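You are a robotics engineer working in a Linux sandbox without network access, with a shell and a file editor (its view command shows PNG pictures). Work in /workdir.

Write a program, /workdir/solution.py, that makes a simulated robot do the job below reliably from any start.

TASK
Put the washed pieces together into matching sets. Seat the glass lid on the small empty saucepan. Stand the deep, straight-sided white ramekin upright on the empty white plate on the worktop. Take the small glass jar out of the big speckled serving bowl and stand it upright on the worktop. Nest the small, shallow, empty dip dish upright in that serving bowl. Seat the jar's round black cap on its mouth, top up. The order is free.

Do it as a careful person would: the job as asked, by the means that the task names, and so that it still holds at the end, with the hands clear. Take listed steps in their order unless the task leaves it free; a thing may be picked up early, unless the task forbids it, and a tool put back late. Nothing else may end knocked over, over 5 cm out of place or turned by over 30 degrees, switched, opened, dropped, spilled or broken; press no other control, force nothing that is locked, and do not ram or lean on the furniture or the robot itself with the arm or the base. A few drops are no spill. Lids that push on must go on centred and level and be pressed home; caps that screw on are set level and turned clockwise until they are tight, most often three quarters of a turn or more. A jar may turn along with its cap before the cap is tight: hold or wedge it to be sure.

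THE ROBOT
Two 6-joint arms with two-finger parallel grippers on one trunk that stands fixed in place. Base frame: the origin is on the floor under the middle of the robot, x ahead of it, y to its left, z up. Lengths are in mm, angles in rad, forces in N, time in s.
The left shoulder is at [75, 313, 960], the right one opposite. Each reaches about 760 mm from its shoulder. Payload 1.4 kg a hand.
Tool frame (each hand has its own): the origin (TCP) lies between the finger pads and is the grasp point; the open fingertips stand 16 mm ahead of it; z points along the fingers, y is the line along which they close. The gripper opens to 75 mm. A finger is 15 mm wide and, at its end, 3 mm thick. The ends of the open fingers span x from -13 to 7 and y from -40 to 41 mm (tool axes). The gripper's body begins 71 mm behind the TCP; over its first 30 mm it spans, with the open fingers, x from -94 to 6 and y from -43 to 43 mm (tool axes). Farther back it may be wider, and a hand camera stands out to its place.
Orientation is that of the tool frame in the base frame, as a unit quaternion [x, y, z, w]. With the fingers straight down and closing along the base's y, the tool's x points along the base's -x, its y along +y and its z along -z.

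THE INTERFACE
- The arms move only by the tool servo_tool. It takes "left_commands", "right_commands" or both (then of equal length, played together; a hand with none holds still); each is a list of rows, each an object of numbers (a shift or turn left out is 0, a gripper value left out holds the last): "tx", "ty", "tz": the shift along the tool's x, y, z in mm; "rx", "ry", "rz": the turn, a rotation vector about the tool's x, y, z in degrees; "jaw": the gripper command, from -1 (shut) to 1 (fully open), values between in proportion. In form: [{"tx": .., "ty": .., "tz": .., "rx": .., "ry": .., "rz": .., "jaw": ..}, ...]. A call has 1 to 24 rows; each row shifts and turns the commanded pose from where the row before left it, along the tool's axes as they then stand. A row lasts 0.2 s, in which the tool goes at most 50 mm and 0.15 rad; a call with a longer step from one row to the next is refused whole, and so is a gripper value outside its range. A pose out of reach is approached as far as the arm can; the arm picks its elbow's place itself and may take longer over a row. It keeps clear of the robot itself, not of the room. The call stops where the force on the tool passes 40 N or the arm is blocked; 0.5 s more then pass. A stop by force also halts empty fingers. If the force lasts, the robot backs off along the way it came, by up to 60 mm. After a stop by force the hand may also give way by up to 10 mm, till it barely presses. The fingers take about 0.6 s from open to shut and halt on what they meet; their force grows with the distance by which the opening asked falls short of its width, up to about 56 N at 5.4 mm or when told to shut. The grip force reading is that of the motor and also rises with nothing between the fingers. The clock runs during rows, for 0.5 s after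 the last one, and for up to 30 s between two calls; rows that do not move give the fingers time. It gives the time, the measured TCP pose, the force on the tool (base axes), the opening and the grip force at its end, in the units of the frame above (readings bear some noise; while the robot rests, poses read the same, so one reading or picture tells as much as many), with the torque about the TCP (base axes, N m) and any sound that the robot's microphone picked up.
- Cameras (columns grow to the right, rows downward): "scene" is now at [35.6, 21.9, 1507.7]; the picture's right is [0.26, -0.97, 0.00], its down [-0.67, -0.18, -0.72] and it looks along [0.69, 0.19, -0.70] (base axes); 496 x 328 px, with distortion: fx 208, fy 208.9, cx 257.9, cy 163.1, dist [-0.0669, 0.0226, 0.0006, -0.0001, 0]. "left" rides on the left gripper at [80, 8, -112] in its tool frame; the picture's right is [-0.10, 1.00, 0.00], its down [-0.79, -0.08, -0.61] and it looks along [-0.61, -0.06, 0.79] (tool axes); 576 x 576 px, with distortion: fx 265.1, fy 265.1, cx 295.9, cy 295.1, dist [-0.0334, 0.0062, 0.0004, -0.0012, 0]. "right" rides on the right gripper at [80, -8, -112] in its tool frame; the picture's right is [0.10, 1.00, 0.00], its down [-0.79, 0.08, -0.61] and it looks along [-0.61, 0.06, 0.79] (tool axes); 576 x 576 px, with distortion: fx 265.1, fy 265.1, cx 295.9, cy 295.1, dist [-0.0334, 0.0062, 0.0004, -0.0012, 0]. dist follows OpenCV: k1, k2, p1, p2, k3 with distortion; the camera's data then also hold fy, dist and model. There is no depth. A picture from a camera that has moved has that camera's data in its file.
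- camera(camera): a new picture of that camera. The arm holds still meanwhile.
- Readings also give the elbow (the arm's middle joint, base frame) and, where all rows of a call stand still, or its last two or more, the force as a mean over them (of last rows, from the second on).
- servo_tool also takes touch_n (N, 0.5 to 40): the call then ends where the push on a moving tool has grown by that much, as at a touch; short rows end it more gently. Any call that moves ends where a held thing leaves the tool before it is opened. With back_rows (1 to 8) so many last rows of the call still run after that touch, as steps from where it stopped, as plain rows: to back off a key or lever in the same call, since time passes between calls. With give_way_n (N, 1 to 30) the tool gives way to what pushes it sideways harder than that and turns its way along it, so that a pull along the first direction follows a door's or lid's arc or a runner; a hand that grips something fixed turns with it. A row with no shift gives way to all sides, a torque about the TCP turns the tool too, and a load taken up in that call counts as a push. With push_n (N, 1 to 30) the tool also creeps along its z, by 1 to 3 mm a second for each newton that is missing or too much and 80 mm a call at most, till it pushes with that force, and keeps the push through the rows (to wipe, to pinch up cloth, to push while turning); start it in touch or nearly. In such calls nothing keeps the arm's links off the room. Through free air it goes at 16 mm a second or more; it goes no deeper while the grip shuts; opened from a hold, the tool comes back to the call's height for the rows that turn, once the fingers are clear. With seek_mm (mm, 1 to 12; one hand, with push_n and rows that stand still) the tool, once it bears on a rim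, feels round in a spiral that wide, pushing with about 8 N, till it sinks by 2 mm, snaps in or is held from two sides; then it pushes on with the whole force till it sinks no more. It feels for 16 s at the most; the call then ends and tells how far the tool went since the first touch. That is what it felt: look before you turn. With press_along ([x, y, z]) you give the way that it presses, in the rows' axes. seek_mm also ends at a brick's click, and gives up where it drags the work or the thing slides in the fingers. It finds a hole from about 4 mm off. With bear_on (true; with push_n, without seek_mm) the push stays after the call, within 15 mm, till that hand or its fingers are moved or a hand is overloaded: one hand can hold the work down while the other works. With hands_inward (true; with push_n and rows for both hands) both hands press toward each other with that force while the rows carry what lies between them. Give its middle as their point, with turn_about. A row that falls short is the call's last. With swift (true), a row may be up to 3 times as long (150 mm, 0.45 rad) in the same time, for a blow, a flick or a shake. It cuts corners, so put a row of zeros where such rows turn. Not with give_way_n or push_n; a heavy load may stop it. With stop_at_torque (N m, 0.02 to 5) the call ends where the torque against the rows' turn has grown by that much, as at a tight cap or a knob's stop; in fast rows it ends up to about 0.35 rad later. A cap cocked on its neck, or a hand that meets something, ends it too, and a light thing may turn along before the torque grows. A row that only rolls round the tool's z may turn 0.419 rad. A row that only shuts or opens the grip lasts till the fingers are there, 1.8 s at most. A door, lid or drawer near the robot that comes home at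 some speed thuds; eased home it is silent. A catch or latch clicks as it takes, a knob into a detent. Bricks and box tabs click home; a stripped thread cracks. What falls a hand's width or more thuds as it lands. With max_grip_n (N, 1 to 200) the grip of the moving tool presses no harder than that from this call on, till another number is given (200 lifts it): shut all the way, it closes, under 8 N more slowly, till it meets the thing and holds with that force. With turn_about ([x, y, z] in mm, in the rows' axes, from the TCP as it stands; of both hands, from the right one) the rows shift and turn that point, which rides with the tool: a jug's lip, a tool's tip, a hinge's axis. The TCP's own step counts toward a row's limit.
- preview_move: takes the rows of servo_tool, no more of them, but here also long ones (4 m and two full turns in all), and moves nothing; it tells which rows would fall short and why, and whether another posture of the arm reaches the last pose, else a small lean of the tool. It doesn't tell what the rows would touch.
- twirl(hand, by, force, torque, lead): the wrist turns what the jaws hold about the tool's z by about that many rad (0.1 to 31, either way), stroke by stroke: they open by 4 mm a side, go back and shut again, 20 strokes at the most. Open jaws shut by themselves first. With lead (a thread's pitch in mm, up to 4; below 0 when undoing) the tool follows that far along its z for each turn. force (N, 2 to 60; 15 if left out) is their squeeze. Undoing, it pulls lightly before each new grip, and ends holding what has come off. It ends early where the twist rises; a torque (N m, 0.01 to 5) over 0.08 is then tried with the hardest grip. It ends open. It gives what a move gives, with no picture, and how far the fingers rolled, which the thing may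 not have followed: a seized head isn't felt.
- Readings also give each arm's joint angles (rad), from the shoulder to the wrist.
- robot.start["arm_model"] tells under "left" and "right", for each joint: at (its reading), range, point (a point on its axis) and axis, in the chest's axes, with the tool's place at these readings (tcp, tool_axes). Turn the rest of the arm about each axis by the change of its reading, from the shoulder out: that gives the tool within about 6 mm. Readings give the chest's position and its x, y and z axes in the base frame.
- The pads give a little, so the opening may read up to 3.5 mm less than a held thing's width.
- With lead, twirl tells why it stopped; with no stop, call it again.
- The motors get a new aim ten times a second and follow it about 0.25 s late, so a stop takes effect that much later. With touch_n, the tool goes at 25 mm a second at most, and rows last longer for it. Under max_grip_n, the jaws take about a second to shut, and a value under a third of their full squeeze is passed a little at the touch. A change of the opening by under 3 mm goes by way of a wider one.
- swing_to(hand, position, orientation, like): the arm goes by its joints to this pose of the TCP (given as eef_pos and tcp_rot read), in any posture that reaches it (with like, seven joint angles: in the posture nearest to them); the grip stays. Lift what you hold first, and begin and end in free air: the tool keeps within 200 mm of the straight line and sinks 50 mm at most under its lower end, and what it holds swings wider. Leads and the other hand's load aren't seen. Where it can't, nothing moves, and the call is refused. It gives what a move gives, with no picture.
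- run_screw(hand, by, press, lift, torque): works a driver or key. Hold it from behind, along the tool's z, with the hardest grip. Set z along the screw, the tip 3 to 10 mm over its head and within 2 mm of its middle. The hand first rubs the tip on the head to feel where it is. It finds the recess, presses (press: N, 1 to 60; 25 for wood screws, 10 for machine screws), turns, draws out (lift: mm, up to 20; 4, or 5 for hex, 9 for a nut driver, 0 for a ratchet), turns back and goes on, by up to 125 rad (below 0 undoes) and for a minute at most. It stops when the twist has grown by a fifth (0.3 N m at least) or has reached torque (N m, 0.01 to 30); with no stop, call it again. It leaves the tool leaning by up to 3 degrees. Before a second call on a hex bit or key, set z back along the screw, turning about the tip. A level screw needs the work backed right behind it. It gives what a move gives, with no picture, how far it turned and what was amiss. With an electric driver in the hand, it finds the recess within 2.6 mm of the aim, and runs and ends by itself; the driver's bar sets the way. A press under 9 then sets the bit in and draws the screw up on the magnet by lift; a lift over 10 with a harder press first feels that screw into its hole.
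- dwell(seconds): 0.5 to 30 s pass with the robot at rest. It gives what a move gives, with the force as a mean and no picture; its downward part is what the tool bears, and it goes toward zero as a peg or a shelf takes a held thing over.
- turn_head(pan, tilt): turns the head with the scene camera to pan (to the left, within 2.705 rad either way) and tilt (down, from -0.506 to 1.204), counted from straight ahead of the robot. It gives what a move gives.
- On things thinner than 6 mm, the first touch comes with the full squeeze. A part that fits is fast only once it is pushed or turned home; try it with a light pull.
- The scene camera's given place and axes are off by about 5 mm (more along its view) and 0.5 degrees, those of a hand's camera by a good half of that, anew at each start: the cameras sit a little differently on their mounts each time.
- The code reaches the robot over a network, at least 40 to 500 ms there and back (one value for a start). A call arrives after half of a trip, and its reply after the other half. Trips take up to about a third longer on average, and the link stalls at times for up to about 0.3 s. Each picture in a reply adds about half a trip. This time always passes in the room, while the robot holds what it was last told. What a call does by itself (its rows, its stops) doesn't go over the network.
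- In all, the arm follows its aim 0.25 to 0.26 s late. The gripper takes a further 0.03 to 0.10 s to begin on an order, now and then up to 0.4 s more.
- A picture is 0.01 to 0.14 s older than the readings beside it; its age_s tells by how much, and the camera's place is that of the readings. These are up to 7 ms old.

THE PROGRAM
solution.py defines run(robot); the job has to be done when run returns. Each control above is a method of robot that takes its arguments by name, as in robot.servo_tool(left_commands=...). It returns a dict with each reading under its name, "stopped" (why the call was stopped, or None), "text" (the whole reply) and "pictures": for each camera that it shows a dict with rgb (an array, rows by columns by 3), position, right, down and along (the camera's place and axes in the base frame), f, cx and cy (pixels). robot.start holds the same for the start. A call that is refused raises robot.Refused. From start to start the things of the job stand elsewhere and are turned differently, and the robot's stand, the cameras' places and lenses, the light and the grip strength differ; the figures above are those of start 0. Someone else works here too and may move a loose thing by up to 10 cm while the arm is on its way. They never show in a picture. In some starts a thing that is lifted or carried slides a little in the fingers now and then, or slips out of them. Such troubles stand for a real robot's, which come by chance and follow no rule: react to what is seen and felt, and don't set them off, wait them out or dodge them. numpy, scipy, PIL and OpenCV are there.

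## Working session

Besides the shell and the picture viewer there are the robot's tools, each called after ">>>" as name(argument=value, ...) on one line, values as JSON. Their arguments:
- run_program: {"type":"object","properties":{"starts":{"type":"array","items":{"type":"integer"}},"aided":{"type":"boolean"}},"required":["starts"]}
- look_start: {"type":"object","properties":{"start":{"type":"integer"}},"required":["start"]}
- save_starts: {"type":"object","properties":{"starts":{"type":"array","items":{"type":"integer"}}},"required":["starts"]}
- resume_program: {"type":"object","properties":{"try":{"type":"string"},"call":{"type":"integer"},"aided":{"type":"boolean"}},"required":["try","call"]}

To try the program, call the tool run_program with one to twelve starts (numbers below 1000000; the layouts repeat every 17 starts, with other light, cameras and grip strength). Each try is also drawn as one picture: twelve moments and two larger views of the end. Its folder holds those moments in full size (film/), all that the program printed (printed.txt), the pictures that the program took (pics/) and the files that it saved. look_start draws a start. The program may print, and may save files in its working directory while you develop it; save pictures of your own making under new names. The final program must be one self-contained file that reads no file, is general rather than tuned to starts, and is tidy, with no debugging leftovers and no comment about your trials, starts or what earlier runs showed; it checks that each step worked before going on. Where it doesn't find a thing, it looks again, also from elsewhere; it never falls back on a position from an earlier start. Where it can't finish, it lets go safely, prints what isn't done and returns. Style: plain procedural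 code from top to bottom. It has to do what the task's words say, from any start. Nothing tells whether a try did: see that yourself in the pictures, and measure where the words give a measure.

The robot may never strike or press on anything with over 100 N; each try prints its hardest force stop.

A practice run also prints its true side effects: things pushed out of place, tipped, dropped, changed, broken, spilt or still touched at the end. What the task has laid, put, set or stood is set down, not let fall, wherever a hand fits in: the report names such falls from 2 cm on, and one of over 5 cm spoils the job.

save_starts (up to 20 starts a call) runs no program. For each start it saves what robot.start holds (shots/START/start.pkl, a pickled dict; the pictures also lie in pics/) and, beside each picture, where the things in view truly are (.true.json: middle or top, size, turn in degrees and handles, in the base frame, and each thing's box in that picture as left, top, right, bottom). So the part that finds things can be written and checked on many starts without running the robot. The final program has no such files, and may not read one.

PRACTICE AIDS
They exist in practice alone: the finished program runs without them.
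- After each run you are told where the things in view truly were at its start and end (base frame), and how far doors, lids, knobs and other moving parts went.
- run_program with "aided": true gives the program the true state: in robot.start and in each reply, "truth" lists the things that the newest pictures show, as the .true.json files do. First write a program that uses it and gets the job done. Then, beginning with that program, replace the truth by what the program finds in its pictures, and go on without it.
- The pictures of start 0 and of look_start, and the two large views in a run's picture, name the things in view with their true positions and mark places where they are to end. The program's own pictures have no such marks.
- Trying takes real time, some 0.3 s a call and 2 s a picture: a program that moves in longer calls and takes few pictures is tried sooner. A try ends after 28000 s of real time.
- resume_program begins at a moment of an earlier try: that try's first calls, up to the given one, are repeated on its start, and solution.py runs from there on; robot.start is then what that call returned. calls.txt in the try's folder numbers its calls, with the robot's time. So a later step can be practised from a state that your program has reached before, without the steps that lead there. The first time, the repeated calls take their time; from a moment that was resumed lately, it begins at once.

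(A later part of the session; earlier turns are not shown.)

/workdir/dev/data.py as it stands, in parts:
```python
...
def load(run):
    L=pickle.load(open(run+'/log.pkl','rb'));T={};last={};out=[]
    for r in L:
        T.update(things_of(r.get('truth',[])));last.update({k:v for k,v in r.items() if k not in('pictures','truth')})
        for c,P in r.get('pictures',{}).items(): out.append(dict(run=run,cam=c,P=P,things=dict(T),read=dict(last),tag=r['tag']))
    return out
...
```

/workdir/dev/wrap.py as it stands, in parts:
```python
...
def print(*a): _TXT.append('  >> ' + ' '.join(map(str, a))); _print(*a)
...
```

```bash
cd /workdir/dev; export OMP_NUM_THREADS=1; n=$(grep -n '>> Setback' ../runs/011_start0/dev.txt | cut -d: -f1); head -$((n+16)) ../runs/011_start0/dev.txt | tail -22 | sed -e 's#/follow##' | cut -c1-170; python - <<'EOF'
import json,glob,pickle,numpy as np
seen=set()
for f in sorted(glob.glob('/workdir/shots/0/pics/*.true.json')):
    for t in json.load(open(f))['things']:
        if any(w in t['name'] for w in('worktop','drawer','door','isol')) and t['name'] not in seen:
            seen.add(t['name']);print({k:v for k,v in t.items() if k in('name','centre','size','handles','foot_top_z')})
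for run in('011_start0','011_start3','011_start5','011_start8','009_start1','009_start15'):
    L=[e for e in pickle.load(open(f'/workdir/runs/{run}/log.pkl','rb')) if 'state' in e];e=L[-1]
    b=e['true']['bowl'][0];print(run,e['state'][3]['front']-(b[0]-275),e['state'][3]['right']-(b[1]-120))
EOF
```

```text
m73 t151 r pick_up/settle/go_straight [641 -123 958] short[0.9 -1.2 2.9] F[-6 -3 -2] o75.0/0
m74 t152 r pick_up/settle/go_straight [640 -123 953] short[-0.4 -0.4 -2.2] F[0 -0 1] o75.0/0
m75 t154 r pick_up [638 -122 951] short[-2.0 0.7 -4.3] F[-2 -2 1] o57.6/56
m76 t157 r pick_up/go_straight [640 -121 989] short[2.1 0.5 3.6] F[-1 -1 -2] o48.2/54
L77 ri pick_up/look/look d0/0.2 jar* 0.33/123 gain [1] MOVED | jar [646.0 -121.5 946.3] t2.8 err[13.0 2.3 39.3] tt0
  >> Setback with the jar: the jar is not where it was thought to be.
m79 t160 r clear_hands/park/travel [635 -123 1002] short[-4.2 -1.3 -11.2] F[-9 -4 -5] o43.8/56
m80 t166 r clear_hands/park/travel [232 -561 1083] short[2.0 -0.9 2.8] F[2 -0 -0] o74.8/0
L81 sc search_scene/search_scene d1/0.0 bow 0.77/87 pla 0.71/34 pan 0.59/22 lid 0.61/85 cap 0.79/12 ram 0.65/42 dis 0.76/42 jar 0.59/32
      bowl [640.6 -122.7 900.3] t0.1 err[10.6 2.3 0.8] tt0
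      plate [643.3 98.5 899.9] t0.1 err[13.3 3.5 -0.1] tt0
      pan [694.7 333.2 900.0] t0.0 err[8.7 4.2 -2.2] tt0
      lid [696.1 334.5 984.9] t0.4 err[8.2 4.7 -1.1] tt0
      cap [453.8 142.8 900.1] t0.0 err[3.8 2.8 0.3] tt0
      ramekin [642.3 101.2 905.9] t3.3 err[10.3 6.3 -0.1] tt0
      dish [419.2 -130.9 899.9] t0.1 err[9.2 3.1 -0.1] tt0
      jar [643.8 -139.3 907.3] t0.0 err[14.8 3.7 0.3] tt0
m82 t172 r pick_up/travel [605 -145 1067] short[4.4 -1.9 -2.8] F[1 0 1] o74.8/0
L83 ri pick_up/look/look d1/0.2 jar* 0.68/143 gain [1] | jar [640.1 -141.2 907.3] t0.0 err[11.1 1.8 0.3] tt0
m84 t174 r pick_up/travel [628 -143 1039] short[-2.1 0.6 8.2] F[-1 -1 1] o74.8/0
m85 t176 r pick_up/go_straight [640 -141 1014] short[0.9 0.5 -4.1] F[-11 -4 -5] o74.8/0
L86 ri pick_up/look/look d2/0.0 jar* 0.65/174 gain [-4] | jar [639.8 -141.0 907.3] t0.0 err[10.8 2.0 0.3] tt0
{'name': 'right worktop', 'size': [670.0, 780.0]}
{'name': 'hob isolator switch', 'centre': [600.0, -281.0, 720.0], 'handles': [[600.0, -290.0, 720.0]]}
{'name': 'right pan cupboard door', 'centre': [394.0, 638.0, 510.0], 'handles': [[347.0, 828.0, 747.0]]}
011_start0 5.0 5.0
011_start3 1.0 -5.0
011_start5 1.0 -11.0
011_start8 3.0 5.0
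009_start1 -1.0 -1.0
009_start15 1.0 -5.0
```

```bash
cd /workdir/dev; ls; cat p1.py
```

```text
an6.py
an6b.py
an6c.py
base0.py
cal1.py
cal2.py
cal3.py
data.py
det1.py
ex1.py
ex2.py
ex3.py
ex4.py
f1.py
f2.py
fr.py
fr2.py
g1.py
grid.py
kin.py
lays.py
lg.sh
load.py
mk.sh
off.py
ov.py
p1.py
p2.py
p3.py
prof.py
ringmap.py
show.py
t1.py
t2.py
t3.py
t4.py
t5.py
t6.py
t7.py
t8.py
vis0.py
wrap.py
zoom.py
"""Puts the washed pieces together: lid on pan, ramekin on plate, jar out and capped, dish in bowl.

All the pieces are bodies of revolution. Their outlines are fitted to the edges in every picture, and
one Gaussian belief holds where they are and how far the arms and cameras are off their readings.
Lengths are in mm, angles in rad unless named otherwise, and poses are 4 x 4 matrices.
"""
import cv2
import numpy as np
from numpy.linalg import inv, norm

TOP = 900.0
SIDE = {'left': 1, 'right': -1}

# Half sections (radius, height, 1 where the corner shows as a crease), from the foot outward and up.
PROFILES = {
    'bowl': [(0, 0, 0), (39, 0, 0), (46.5, 5, 0), (70.3, 20.4, 0), (87.8, 38, 0), (100.9, 61, 0),
             (105.8, 83.5, 1), (105, 85, 0), (103.2, 85, 0), (102.3, 83.8, 1), (96.5, 61, 0), (84, 40, 0),
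             (67, 23, 0), (42, 8, 0), (0, 7, 0)],
    'plate': [(0, 0, 0), (60, 0, 0), (69, 3.5, 0), (86, 9.2, 0), (100.2, 18.6, 1), (99.2, 20, 0), (96, 19, 0),
              (85, 12.5, 0), (62, 7, 0), (0, 7, 0)],
    'pan': [(0, 0, 0), (75, 0, 0), (81, 2.5, 0), (84, 9, 0), (84, 88, 0), (87.5, 92.3, 1), (86.3, 93.7, 0),
            (84, 91, 0), (82, 87, 1), (81.5, 5, 0), (0, 4, 0)],
    'lid': [(0, 0, 0), (80, 0, 0), (80.6, 7, 0), (89.5, 7.2, 0), (89.9, 10.5, 1), (82, 13.7, 1), (50, 23.5, 0),
            (11.5, 31.5, 1), (9.5, 37.5, 0), (11, 43.5, 0), (18.8, 47.7, 0), (20.7, 52, 0), (20.2, 55.2, 0),
            (17, 57.3, 0), (12, 58, 1), (0, 58, 0)],
    'cap': [(0, 0, 0), (25.2, 0, 0), (24.7, 11, 0), (23, 12.5, 0), (0, 12.5, 0)],
    'ramekin': [(0, 0, 0), (41.3, 0, 0), (42.7, 2, 0), (43.8, 36, 0), (45, 37.3, 0), (45, 44.8, 1),
                (43.9, 46, 0), (41.6, 46, 0), (40.6, 44.7, 1), (38.5, 6, 0), (0, 5, 0)],
    'dish': [(0, 0, 0), (24, 0, 0), (27.5, 3, 0), (35.2, 10, 0), (39.3, 16.5, 0), (42.4, 28.8, 1), (41.7, 30, 0),
             (40.3, 30, 0), (39.6, 28.8, 1), (36.5, 17.5, 0), (32.5, 11.5, 0), (23, 5, 0), (0, 4, 0)],
    'jar': [(0, 0, 0), (27.5, 0, 0), (30, 4, 0), (30, 53, 1), (29.7, 58, 0), (27, 65, 0), (24.2, 70, 1),
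            (22.8, 76, 0), (23, 80, 0), (22.2, 85.2, 1), (20, 86, 0), (0, 86, 0)],
}
# What each loose piece can rest on besides the worktop: that thing, the height there, the room to the sides.
SEATS = {'lid': ('pan', 86, 8), 'ramekin': ('plate', 6.5, 45), 'dish': ('bowl', 7, 30), 'jar': ('bowl', 7, 25),
         'cap': ('jar', 80, 6)}
# What marks each thing: the least fit of its outline, the greatest brightness of its middle and the range of
# that of its face (both against the surroundings), and the range of its face against its rim.
LOOKS = {'bowl': (.34, 1.3, (.7, 1.3), (0, 9)), 'plate': (.36, 1.5, (.85, 1.5), (0, 9)),
         'pan': (.25, .85, (.2, .75), (0, 9)), 'lid': (.19, .6, (.55, 1.05), (0, 9)),
         'jar': (.14, 1.2, (.6, 1.3), (0, 9)), 'cap': (.5, .9, (0, .5), (0, 9)),
         'ramekin': (.22, 1.0, (.45, 1.0), (0, .84)), 'dish': (.24, 1.4, (.6, 1.3), (.9, 9))}

# Edges of the right hand's fingers as its camera sees them: side, then (x, y beyond the pad, z) in tool axes.
FINGER_EDGES = [(-1, [(8.7, 2.1, 7.7), (7.7, 6.6, -14.2), (8.0, 22.0, -51.6), (6.4, 23.2, -68.2)]),
                (1, [(8.0, 1.9, 7.8), (8.6, 5.6, -15.8), (8.2, 22.8, -55.6)]),
                (-1, [(-9.0, 0, 11.3), (-43.9, 0, -44.6)]), (1, [(-9.8, 0, 11.9), (-47.2, 0, -42.5)])]
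FINGER_HULL = np.array([(5, -2, 19), (5, 5, 19), (-11, -2, 15), (-11, 5, 15), (10, -2, 8), (10, 9, -15),
                        (10, -2, -65), (10, 25, -53), (10, 25, -65), (-60, -2, -60), (-60, 25, -60)], float)

# The belief: six numbers for each entry, with their spread before anything is seen.
SPREADS = {'scene': [4, 4, 6, .008, .008, .008]}
for side in SIDE:
    SPREADS[side, 'joints'] = [.012, .025, .025, .04, .015, .015]
    SPREADS[side, 'tool'] = [3, 3, 3, .025, .025, .025]
    SPREADS[side, 'flex'] = [2, 2, 2, .007, .007, .007]
    SPREADS[side, 'mount'] = [2, 2, 3.3, .005, .005, .005]
STANDING = [6, 6, .3, .002, .002, .002]
SPREADS.update({name: STANDING for name in PROFILES})
SLOT = {key: slice(6 * i, 6 * i + 6) for i, key in enumerate(SPREADS)}
OUTLINE_ERROR = np.diag(np.square([.3, .3, .4, .006, .006, .006]))

# How far a piece may have slid in the fingers, or have been shifted where it stands, since it was last seen.
SLIDE, SHIFT = [5, 1.5, 5, .08, .14, .08], [10, 10, 0, 0, 0, 0]
SUPPORT = .4

# The joints' friction as an angle, the first joint's play, and the joints' ranges with a margin.
FRICTION = np.array([.0035, .0105, .0075, .0055, .0037, .0055])
PLAY = np.array([.003, 0, 0, 0, 0, 0])
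# How far each joint gives for a newton at a lever of one mm, and what the pieces weigh.
GIVE = np.array([0, 9, 12.5, 52, 0, 0]) * 1e-6
WEIGHTS = {'lid': 3.8, 'ramekin': 2.2, 'jar': 1.1, 'dish': .7, 'cap': .1, None: 0}
LOWEST = np.array([-2.4, -1.4, .46, -1.5, -1.5, -2.0])
HIGHEST = np.array([2.4, 1.9, 2.9, 1.5, 1.5, 2.0])

# How each piece is pinched: radius and height of the pinch, depth of the fingertips below it, the opening to
# come with, the range of the opening that holds it, the tool's tilts to choose from and its lean (degrees).
PINCHES = {'lid': (0, 52, None, 75, (33, 46), range(30, 90, 5), 0),
           'jar': (0, 50, 17, 75, (52, 64), range(25, 70, 5), 0),
           'cap': (0, 7, 6, 75, (44, 54), range(15, 55, 5), 0),
           'ramekin': (41.5, 40, 17, 40, (3, 14), range(25, 70, 5), 2),
           'dish': (39.3, 24, 9, 28, (1.2, 12), range(25, 60, 5), 12)}
PAD = np.array([(8, -68), (8, -15), (8.5, 8), (5, 16.5), (-9.5, 12), (-46, -43), (-80, -68)], float)

belief, arms, things, shapes, worktop = {}, {}, {}, {}, {}


class Setback(Exception):
    """A step did not work: its arguments are why, and the thing that was missed, if any."""


# ---------------------------------------------------------------- poses and the arm

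def frame(shift=(0, 0, 0), turn=(0, 0, 0)):
    pose = np.eye(4)
    pose[:3, :3] = cv2.Rodrigues(np.array(turn, float))[0]
    pose[:3, 3] = shift
    return pose


def twist(pose):
    return np.r_[pose[:3, 3], cv2.Rodrigues(pose[:3, :3].copy())[0].ravel()]


def carry_points(pose, points):
    return points @ pose[:3, :3].T + pose[:3, 3]


def tool_frame(place, heading, tilt, lean=0):
    """A tool that points down, is tilted away from the robot and leant sideways (degrees)."""
    return (frame(place, (0, 0, np.radians(heading))) @ frame(turn=(np.radians(lean), 0, 0))
            @ frame(turn=(0, -np.radians(tilt), 0)) @ np.diag([-1., 1, -1, 1]))


def shoulder(hand):
    return np.array([60., 300 * SIDE[hand], 960])


def forward(hand, q):
    return (frame(shoulder(hand), (0, 0, q[0])) @ frame((20, 0, 0), (0, q[1], 0))
            @ frame((0, 0, 264), (0, q[2] - .2402, 0)) @ frame((0, 0, 252.2), (0, q[3] + .2402, 0))
            @ frame((0, 0, 74), (-q[4], 0, 0)) @ frame(turn=(0, 0, q[5])) @ frame((44, 0, 166.4)))


def inverse(hand, pose):
    """The joint angles for a tool pose, and the span from shoulder to wrist that it needs."""
    across, along = pose[:3, 0], pose[:3, 2]
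    wrist = pose[:3, 3] - 166.4 * along - 44 * across - shoulder(hand)
    base = np.arctan2(wrist[1], wrist[0])
    out = np.array([np.cos(base), np.sin(base), 0])
    pitch = np.arctan2(along @ out, along[2]) % (2 * np.pi)
    ahead, up = wrist @ out - 20 - 74 * np.sin(pitch), wrist[2] - 74 * np.cos(pitch)
    span = np.hypot(ahead, up)
    bend = np.arccos(np.clip((span ** 2 - 264 ** 2 - 252.2 ** 2) / (2 * 264 * 252.2), -1, 1))
    upper = np.arctan2(ahead, up) - np.arctan2(252.2 * np.sin(bend), 264 + 252.2 * np.cos(bend))
    unrolled = out * np.cos(pitch) - (0, 0, np.sin(pitch))
    return np.array([base, upper, bend + .2402, pitch - upper - bend - .2402,
                     np.arcsin(np.clip(along[1] * out[0] - along[0] * out[1], -1, 1)),
                     np.arctan2(np.linalg.det([unrolled, across, along]), unrolled @ across)]), span


# ---------------------------------------------------------------- the belief

def offset(key, state=None):
    values = (belief['mean'] if state is None else state)[SLOT[key]]
    return frame(values[:3], values[3:])


def tool_pose(hand, state=None, joints=None):
    """Where the tool truly is, at the present joint readings or at given ones."""
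    state = belief['mean'] if state is None else state
    joints = arms[hand]['joints'] + arms[hand]['slack'] if joints is None else joints
    return (forward(hand, joints + state[SLOT[hand, 'joints']])
            @ offset((hand, 'tool'), state) @ offset((hand, 'flex'), state))


def thing_pose(name, state=None):
    thing = things[name]
    base = tool_pose(thing['hand'], state) if thing['hand'] else frame(thing['at'])
    return base @ offset(name, state) @ thing['grip']


def place_of(name):
    return thing_pose(name)[:3, 3]


def camera_pose(view, state=None):
    camera = view['camera']
    if camera == 'scene':
        return view['given'] @ offset('scene', state)
    return tool_pose(camera, state) @ arms[camera]['mount'] @ offset((camera, 'mount'), state)


def seen_pose(view, name, state):
    pose = tool_pose(view['camera'], state) if name == 'fingers' else thing_pose(name, state)
    return inv(camera_pose(view, state)) @ pose


def forget(key, keep=0.0, spread=None):
    """Lets an entry of the belief fall back toward zero and toward its spread."""
    slot = SLOT[key]
    belief['mean'][slot] *= keep
    belief['cov'][slot] *= keep
    belief['cov'][:, slot] *= keep
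    loosen(key, np.sqrt(1 - keep ** 2) * np.array(SPREADS[key] if spread is None else spread))


def loosen(key, spread):
    belief['cov'][SLOT[key], SLOT[key]] += np.diag(np.square(spread))


def set_standing(name, place, on=None, spread=STANDING):
    things[name] = {'hand': None, 'at': np.array(place, float), 'grip': np.eye(4), 'on': on}
    forget(name, spread=spread)


# ---------------------------------------------------------------- shapes

def make_shape(profile):
    radius, height, crease = np.array(profile, float).T
    normal = np.c_[np.diff(height), -np.diff(radius)]
    solid = np.zeros((int(4 * height.max()) + 321, int(4 * radius.max()) + 161), np.uint8)
    cv2.fillPoly(solid, [np.round(64 * np.c_[radius, height + 40]).astype(np.int32)], 1, shift=4)
    field = (cv2.distanceTransform(1 - solid, cv2.DIST_L2, 5) - cv2.distanceTransform(solid, cv2.DIST_L2, 5)) / 4
    return {'r': radius, 'z': height, 'crease': crease > 0, 'normal': normal / norm(normal, axis=1)[:, None],
            'field': field, 'radius': radius.max(), 'height': height.max()}


def distance(shape, points):
    """How far points (in the thing's own axes) are from its surface, up to about 40 mm."""
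    field = shape['field']
    row = np.clip(4 * points[..., 2] + 160.5, 0, field.shape[0] - 1).astype(int)
    column = np.minimum(4 * np.hypot(points[..., 0], points[..., 1]) + .5, field.shape[1] - 1).astype(int)
    return field[row, column]


def hidden(shape, points, eye, slack):
    length = norm(eye - points, axis=1)
    ray = (eye - points) / length[:, None]
    middle, reach = np.array([0, 0, shape['height'] / 2]), np.hypot(shape['radius'], shape['height'] / 2)
    closest = ((middle - points) * ray).sum(1)
    near = (norm(points + closest[:, None] * ray - middle, axis=1) < reach) & (closest > -reach)
    steps = np.clip(closest[near, None] + np.arange(-reach, reach, 1.5), 1.5, length[near, None])
    result = np.zeros(len(points), bool)
    result[near] = (distance(shape, points[near, None] + steps[..., None] * ray[near, None]) < slack).any(1)
    return result


def contour(shape, eye, gap):
    """Points and tangents of the silhouettes and creases that are seen from the eye."""
    r, z, n = shape['r'], shape['z'], shape['normal']
    away, bearing = np.hypot(eye[0], eye[1]) + 1e-6, np.arctan2(eye[1], eye[0])
    found = []
    for i in range(1, len(r) - 1):
        count = max(12, int(2 * np.pi * r[i] / gap))
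        angle = (np.arange(count) + .5) * 2 * np.pi / count
        before, after = (n[j, 0] * (away * np.cos(angle) - r[i]) + n[j, 1] * (eye[2] - z[i]) for j in (i - 1, i))
        convex = n[i - 1, 0] * n[i, 1] > n[i - 1, 1] * n[i, 0]
        angle = bearing + angle[(before * after < 0) & convex | shape['crease'][i] & ((before > 0) | (after > 0))]
        cos, sin = np.cos(angle), np.sin(angle)
        found.append(np.c_[r[i] * cos, r[i] * sin, z[i] + 0 * cos, -sin, cos, 0 * cos])
    for i in np.flatnonzero(n[:, 0] > .05):
        grazing = (r[i] - n[i, 1] * (eye[2] - z[i]) / n[i, 0]) / away
        count = round(np.hypot(r[i + 1] - r[i], z[i + 1] - z[i]) / gap)
        if abs(grazing) < 1 and count:
            share = (np.arange(count) + .5) / count
            radius, height = r[i] + share * (r[i + 1] - r[i]), z[i] + share * (z[i + 1] - z[i])
            for angle in (bearing + np.arccos(grazing), bearing - np.arccos(grazing)):
                cos, sin = np.cos(angle), np.sin(angle)
                tangent = np.tile([-n[i, 1] * cos, -n[i, 1] * sin, n[i, 0]], (count, 1))
                found.append(np.c_[radius * cos, radius * sin, height, tangent])
    found = np.vstack(found)
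    found = found[~hidden(shape, found[:, :3], eye, -.45)]
    return found[:, :3], found[:, 3:]


def finger_contour(hand):
    points, tangents = [], []
    for side, corners in FINGER_EDGES:
        corners = (np.array(corners) + (0, arms[hand]['opening'] / 2, 0)) * (1, -side * SIDE[hand], 1)
        for start, end in zip(corners, corners[1:]):
            points.append(start + np.linspace(.1, .9, 12)[:, None] * (end - start))
            tangents.append(np.tile((end - start) / norm(end - start), (12, 1)))
    return np.vstack(points), np.vstack(tangents)


# ---------------------------------------------------------------- pictures

def project(view, points):
    lens = view['picture']
    k1, k2, p1, p2 = lens['dist'][:4]
    depth = np.maximum(points[..., 2], 1e-3)
    x, y = points[..., 0] / depth, points[..., 1] / depth
    square = np.minimum(x * x + y * y, 9)
    gain = 1 + k1 * square + k2 * square ** 2
    pixels = np.stack([lens['f'] * (x * gain + 2 * p1 * x * y + p2 * (square + 2 * x * x)) + lens['cx'],
                       lens['fy'] * (y * gain + 2 * p2 * x * y + p1 * (square + 2 * y * y)) + lens['cy']], -1)
    pixels[(depth < 20) | (square > 3.5)] = -1e4
    return pixels


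def sample(image, pixels):
    flat = pixels.astype(np.float32).reshape(len(pixels), -1, 2)
    values = cv2.remap(image, flat, None, cv2.INTER_LINEAR)
    return values.reshape(pixels.shape[:-1] + image.shape[2:])


def given_pose(picture):
    pose = frame(picture['position'])
    left, _, right = np.linalg.svd(np.array([picture['right'], picture['down'], picture['along']], float).T)
    pose[:3, :3] = left @ right
    return pose


def make_view(camera, picture):
    """A picture with its colour gradients, its edge directions and the part that the hand leaves free."""
    rgb = picture['rgb'].astype(np.float32)
    grey = rgb.mean(2)
    mixed = cv2.GaussianBlur(rgb, (0, 0), .8) @ np.float32([[1 / 3, .5, .7], [1 / 3, .5, -.7], [1 / 3, -1, 0]])
    level = 8 * (cv2.GaussianBlur(grey, (0, 0), 8)[..., None] + 25)
    gx, gy = cv2.Sobel(mixed, -1, 1, 0) / level, cv2.Sobel(mixed, -1, 0, 1) / level
    energy = (gx * gx + gy * gy).sum(2)
    noise = 4 * np.median(energy) + .004 ** 2
    scale = energy + noise + .7 * cv2.GaussianBlur(energy, (0, 0), 3)
    free = np.zeros(grey.shape, np.float32)
    free[4:-4, 4:-4] = 1
    view = {'camera': camera, 'picture': picture, 'given': given_pose(picture), 'grey': grey, 'gx': gx, 'gy': gy,
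            'noise': noise, 'free': free}
    if camera in arms:
        to_camera = inv(arms[camera]['mount'] @ offset((camera, 'mount')))
        for side in (-1, 1):
            hull = (FINGER_HULL + (0, arms[camera]['opening'] / 2, 0)) * (1, side, 1)
            pixels = project(view, carry_points(to_camera, hull))
            cv2.fillConvexPoly(free, cv2.convexHull(np.round(pixels).astype(np.int32)), 0)
        free[378:, 60:520] = 0
    view['lines'] = np.dstack([(gx * gx - gy * gy).sum(2), (2 * gx * gy).sum(2)]) * (free / scale)[..., None]
    return view


def agreement(lines, pixels, normal):
    """How well the picture's edges run along an outline: 1 along it, -1 across it."""
    found = sample(lines, pixels)
    return found[..., 0] * (normal[:, 0] ** 2 - normal[:, 1] ** 2) + found[..., 1] * 2 * normal[:, 0] * normal[:, 1]


def outlines(view, state, names, spacing=4):
    """The visible outline of each thing in the picture, and how it shifts with a twist of that thing."""
    focal = view['picture']['f']
    poses = {name: seen_pose(view, name, state) for name in {*things, *names}}
    result = {}
    for name in names:
        pose = poses[name]
        if name == 'fingers':
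            gap, (points, tangents) = 3, finger_contour(view['camera'])
        else:
            gap = max(1.5, spacing * norm(pose[:3, 3]) / focal)
            points, tangents = contour(shapes[name], inv(pose)[:3, 3], gap)
            keep = sample(view['free'], project(view, carry_points(pose, points))[:, None])[:, 0] > .99
            for other in things:
                if other != name:
                    back = inv(poses[other])
                    keep[keep] = ~hidden(shapes[other], carry_points(back @ pose, points[keep]), back[:3, 3], .3)
            points, tangents = points[keep], tangents[keep]
        if len(points) < 8:
            continue
        seen = carry_points(pose, points)
        pixels = project(view, seen)
        shift = np.stack([100 * (project(view, seen + .01 * axis) - pixels) for axis in pose[:3, :3].T], 2)
        run = np.einsum('pij,pj->pi', shift, tangents)
        length = norm(run, axis=1) + 1e-9
        result[name] = {'pixels': pixels, 'normal': run[:, ::-1] * (1, -1) / length[:, None],
                        'shift': np.dstack([shift, np.cross(points[:, None], shift)]),
                        'weight': np.minimum(length * gap / spacing, 1), 'blur': .3 * focal / seen[:, 2]}
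    return result


def edges_near(view, outline, reach):
    """Offsets and strengths of the edges that run beside each point of an outline."""
    steps = np.arange(-reach, reach + .01, .5)
    normal = outline['normal'][:, None]
    tangent = normal[..., ::-1] * (-1, 1)
    pixels = (outline['pixels'][:, None] + steps[:, None] * normal)[:, :, None]
    pixels = pixels + np.array([[-1.5], [0], [1.5]]) * tangent[:, None]
    gx, gy = sample(view['gx'], pixels).mean(2), sample(view['gy'], pixels).mean(2)
    across, along = (((gx * way[..., :1] + gy * way[..., 1:]) ** 2).sum(2) for way in (normal, tangent))
    size = np.sqrt(across)
    before, here, after = size[:, :-2], size[:, 1:-1], size[:, 2:]
    peak = (here >= before) & (here > after)
    offsets = steps[1:-1] + .25 * peak * (before - after) / np.minimum(before - 2 * here + after, -1e-9)
    around = cv2.GaussianBlur(across, (0, 1), sigmaX=5, borderType=cv2.BORDER_REPLICATE)
    strength = np.maximum(across - 2 * along, 0) / (across + view['noise'] + .7 * around)
    return offsets, strength[:, 1:-1] * peak


def slopes(view, names):
    """How each thing's pose in the camera changes with the belief."""
    state, camera = belief['mean'], view['camera']
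    result = {}
    for name in names:
        back = inv(seen_pose(view, name, state))
        result[name] = np.zeros((6, len(state)))
        for key, slot in SLOT.items():
            if key in (name, camera) or key[0] == camera:
                for i in range(slot.start, slot.stop):
                    moved = state.copy()
                    moved[i] += 1e-4
                    result[name][:, i] = twist(back @ seen_pose(view, name, moved)) / 1e-4
    return result


def rough_fit(view, state, cov, names, slope):
    """Draws many guesses about a state and keeps the one whose outlines lie best on the edges."""
    values, vectors = np.linalg.eigh(cov)
    draws = np.random.default_rng(0).standard_normal((2500, len(state))) @ (vectors * np.sqrt(abs(values))).T
    draws[0] = 0
    for scale, blur in ((1.2, 2.5), (.45, 1.8), (.2, 1.2)):
        lines = cv2.GaussianBlur(view['lines'], (0, 0), blur)
        score = np.zeros(len(draws))
        for name, outline in outlines(view, state, names, 8).items():
            moves = scale * draws @ slope[name].T @ outline['shift'].reshape(-1, 6).T
            pixels = outline['pixels'] + moves.reshape(len(draws), -1, 2)
            score += agreement(lines, pixels, outline['normal']) @ outline['weight']
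        state = state + scale * draws[score.argmax()]
    return state


def fine_fit(view, state, names, slope, widths):
    """Pulls the outlines onto the edges. Gives the new belief, each outline's support and an overall score."""
    prior = inv(belief['cov'])
    for width in widths:
        found = outlines(view, state, names)
        edges = {name: edges_near(view, outline, 3 * width + 2) for name, outline in found.items()}
        step = np.zeros(len(state))
        for _ in range(5):
            stiffness, pull = prior.copy(), prior @ (belief['mean'] - state)
            support, score = {}, 0
            for name, outline in found.items():
                offsets, strength = edges[name]
                rows = np.einsum('pi,pij->pj', outline['normal'], outline['shift'])
                sigma = np.hypot(width, outline['blur'])
                miss = (offsets - (rows @ (slope[name] @ step))[:, None]) / sigma[:, None]
                votes = strength * np.exp(-.5 * miss ** 2)
                total = votes.sum(1) + 1e-9
                matched = outline['weight'] * total / (total + .15)
                weighted = rows.T * .3 * matched / sigma ** 2
                local = weighted @ rows
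                damped = slope[name].T @ inv(np.eye(6) + local @ OUTLINE_ERROR)
                stiffness += damped @ local @ slope[name]
                pull += damped @ weighted @ ((votes * offsets).sum(1) / total)
                support[name] = (matched.sum() / outline['weight'].sum(), outline['weight'].sum())
                score += matched.sum()
            step = np.linalg.solve(stiffness, pull)
        state = state + step
    change = state - belief['mean']
    return {'mean': state, 'cov': inv(stiffness), 'support': support, 'score': score - .5 * change @ prior @ change}


def fit(view, wanted=()):
    """The belief that best explains a picture, tried from the present one and from a wide search."""
    names = list(things)
    slope = slopes(view, names)
    state = rough_fit(view, belief['mean'], belief['cov'], [n for n in names if not things[n]['hand']], slope)
    for name in wanted:
        own = np.zeros_like(belief['cov'])
        own[SLOT[name], SLOT[name]] = belief['cov'][SLOT[name], SLOT[name]]
        state = rough_fit(view, state, own, [name], slope)
    fits = [fine_fit(view, start, names, slope, (2.5, 1.5, .9)) for start in (belief['mean'], state)]
    return max(fits, key=lambda result: result['score'])


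def adopt(result):
    belief['mean'], belief['cov'] = result['mean'], (result['cov'] + result['cov'].T) / 2


def calibrate_mount(view, widths):
    """Finds how the hand's camera sits on its mount from where the open fingers show."""
    slope = slopes(view, ['fingers'])
    adopt(fine_fit(view, belief['mean'], ['fingers'], slope, widths))


def read(reply):
    """Takes the arms' readings from a reply, and follows the play in the first joint."""
    for hand, arm in arms.items():
        angle, flip = reply[hand + '_joint angles'], -SIDE[hand]
        joints = np.array([flip * angle[0], angle[1], angle[3], angle[4], flip * (np.pi / 2 - angle[5]),
                           flip * angle[6]])
        change = joints - arm.get('joints', joints)
        arm['slack'] = np.clip(arm['slack'] - change, -PLAY, PLAY)
        arm['joints'], arm['opening'] = joints, reply[hand + '_opening']


def begin(start):
    for table in (belief, arms, things, worktop):
        table.clear()
    worktop['ruled out'] = []
    shapes.update({name: make_shape(profile) for name, profile in PROFILES.items()})
    belief['cov'] = np.diag(np.square(np.concatenate(list(SPREADS.values()))))
    belief['mean'] = np.zeros(len(belief['cov']))
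    arms.update({hand: {'slack': np.zeros(6), 'way': np.zeros(6), 'sag': np.zeros(6), 'known': False} for hand in SIDE})
    read(start)
    for hand, arm in arms.items():
        arm['aim'], arm['looked'] = arm['joints'].copy(), forward(hand, arm['joints'])
        arm['mount'] = inv(arm['looked']) @ given_pose(start['pictures'][hand])
        calibrate_mount(make_view(hand, start['pictures'][hand]), (8, 6, 4, 2.5, 1.5, 1))


def drift(hand):
    """What was known of the arm's bending fades with the way that it has gone since its last picture."""
    pose = forward(hand, arms[hand]['joints'])
    gone = twist(inv(arms[hand]['looked']) @ pose)
    forget((hand, 'flex'), np.exp(-(norm(gone[:3]) + 150 * norm(gone[3:]) + 3) / 250))
    arms[hand]['looked'] = pose
```

```bash
cd /workdir/dev; cat p2.py
```

```text
# ---------------------------------------------------------------- finding things

def grey_at(view, points):
    """The picture's brightness at points of the room; not a number where it does not show them."""
    pixels = project(view, carry_points(inv(camera_pose(view)), points))
    return np.where(sample(view['free'], pixels) > .99, sample(view['grey'], pixels), np.nan)


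def grid(xs, ys, height):
    return np.stack(np.meshgrid(xs, ys, [height], indexing='ij'), -1)[:, :, 0]


def innermost_rise(across, grey):
    """Where the brightness last steps up along a whole line."""
    step = np.median(np.nan_to_num(np.log((grey[6:] + 5) / (grey[:-6] + 5))), axis=1)
    if step.max() < .1:
        return None
    last = np.flatnonzero(step >= .1)[-1]
    return across[3 + max(range(max(last - 6, 0), last + 1), key=lambda i: step[i])]


def find_worktop(view):
    """Finds the front and right edges of the worktop. Tells whether both show."""
    xs, ys = np.arange(180, 600, 2.), np.arange(-760, -60, 2.)
    front = innermost_rise(xs, grey_at(view, grid(xs, np.arange(-240, 240, 4.), TOP)))
    right = front and innermost_rise(ys, grey_at(view, grid(front + np.arange(10, 700, 4.), ys, TOP)).T)
    if right:
        worktop.update(front=front, right=right)
    return bool(right)


def outline_scores(view, name, xs, ys, height):
    """How well the thing's outline fits the picture at each place of a grid."""
    camera = camera_pose(view)
    back, shape = inv(camera), shapes[name]
    scores = np.zeros((len(xs), len(ys)))
    for i in range(0, len(xs), 24):
        for j in range(0, len(ys), 24):
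            places = grid(xs[i:i + 24], ys[j:j + 24], height)
            middle = places.mean((0, 1))
            points, tangents = contour(shape, camera[:3, 3] - middle, max(shape['radius'] / 7, 4))
            run = (project(view, carry_points(back, middle + points + .1 * tangents))
                   - project(view, carry_points(back, middle + points)))
            length = norm(run, axis=1) + 1e-9
            pixels = project(view, carry_points(back, places.reshape(-1, 1, 3) + points))
            along = agreement(view['lines'], pixels, run[:, ::-1] * (1, -1) / length[:, None])
            scores[i:i + 24, j:j + 24] = (along @ length / length.sum()).reshape(places.shape[:2])
    return scores


def ring(radius, height, count=16):
    angle = np.arange(count) * 2 * np.pi / count
    return np.c_[radius * np.cos(angle), radius * np.sin(angle), np.full(count, height)]


def tone_misfit(view, name, place):
    """How much darker or lighter the place is than the thing would be."""
    def tones(radius, height):
        return np.nan_to_num(grey_at(view, place + ring(radius, height))) + 1

    radius, height = shapes[name]['radius'], shapes[name]['height']
    around = np.percentile(tones(radius + 25, 0), 75)
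    middle, face = np.median(tones(.1 * radius, height)), np.median(tones(.6 * radius, height))
    rim = np.median(np.max([tones(radius - inset, height) for inset in (1, 2.5, 4)], axis=0))
    _, lightest, on_worktop, on_rim = LOOKS[name]
    return max(0, middle / around - lightest, on_worktop[0] - face / around, face / around - on_worktop[1],
               2 * (on_rim[0] - face / rim), 2 * (face / rim - on_rim[1]))


def candidates(view, name):
    """The best places for a thing, as (score, place, what it rests on): on the worktop or on its seat."""
    step = 3.5 if view['camera'] == 'scene' else 2.5
    areas = [(worktop['front'] + np.arange(0, 480, step), worktop['right'] + np.arange(0, 820, step), TOP, None)]
    seat, height, room = SEATS.get(name, (None, 0, 0))
    if seat in things:
        x, y, z = place_of(seat)
        areas.append((x + np.arange(-room, room, 2.), y + np.arange(-room, room, 2.), z + height, seat))
    found = []
    for xs, ys, height, on in areas:
        scores = outline_scores(view, name, xs, ys, height)
        peaks = np.argwhere(scores == cv2.dilate(scores, np.ones((9, 9))))
        for i, j in sorted(peaks, key=lambda peak: -scores[tuple(peak)])[:12]:
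            place = np.array([xs[i], ys[j], height])
            if min(norm((place - shoulder(hand))[:2]) for hand in SIDE) < 800:
                found.append((scores[i, j] - tone_misfit(view, name, place), place, on))
    return sorted(found, key=lambda entry: -entry[0])


def has_room(name, place, on):
    """Whether a thing could stand there without running into another one."""
    return all(norm((place - place_of(other))[:2]) > shapes[name]['radius'] + shapes[other]['radius'] - 30
               for other, thing in things.items()
               if other not in (name, on) and thing['on'] != name and not thing['hand'])


def is_missed(result, name):
    """Whether a thing would be in view where it is thought to be, but does not show there."""
    support, length = result['support'].get(name, (0, 0))
    return length >= 8 and support < SUPPORT


def find_missing(view):
    """Searches a picture for each thing whose place is not known."""
    for name in LOOKS:
        if name in things:
            continue
        for score, place, on in candidates(view, name):
            tried = any(other == name and norm(place - spot) < 15 for other, spot in worktop['ruled out'])
            if score + .05 * bool(on) >= LOOKS[name][0] and not tried and has_room(name, place, on):
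                set_standing(name, place, on)
                break


def take_view(robot, camera):
    if camera in arms:
        drift(camera)
    return make_view(camera, robot.camera(camera=camera)['pictures'][camera])


def search_scene(robot):
    """Checks the known things in a picture of the head's camera, and finds the others."""
    view = take_view(robot, 'scene')
    if 'front' not in worktop and not find_worktop(view):
        return
    if things:
        result = fit(view)
        covered = [thing['on'] for name, thing in things.items() if not is_missed(result, name)]
        for name in [name for name in things if is_missed(result, name) and name not in covered]:
            del things[name]
    find_missing(view)
    if things:
        adopt(fit(view))


def look(robot, hand, *wanted):
    """Updates the belief from the hand's camera. The wanted things may have moved a little, but have to show."""
    view = take_view(robot, hand)
    for name in wanted:
        loosen(name, .08 * np.array(SLIDE if things[name]['hand'] else SHIFT))
    if arms[hand]['opening'] > 72 and not held_by(hand):
        calibrate_mount(view, (1.5, 1))
    result = fit(view, wanted)
    for name in wanted:
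        steady = belief['cov'].copy()
        loosen(name, SLIDE if things[name]['hand'] else SHIFT)
        moved = fit(view, wanted)
        if moved['score'] > result['score'] + 2 + .05 * moved['support'].get(name, (0, 0))[1]:
            result = moved
        else:
            belief['cov'] = steady
    for name in wanted:
        if is_missed(result, name):
            raise Setback(f'the {name} is not where it was thought to be', name)
    adopt(result)
    arms[hand]['known'] = True


def held_by(hand):
    return next((name for name, thing in things.items() if thing['hand'] == hand), None)
```

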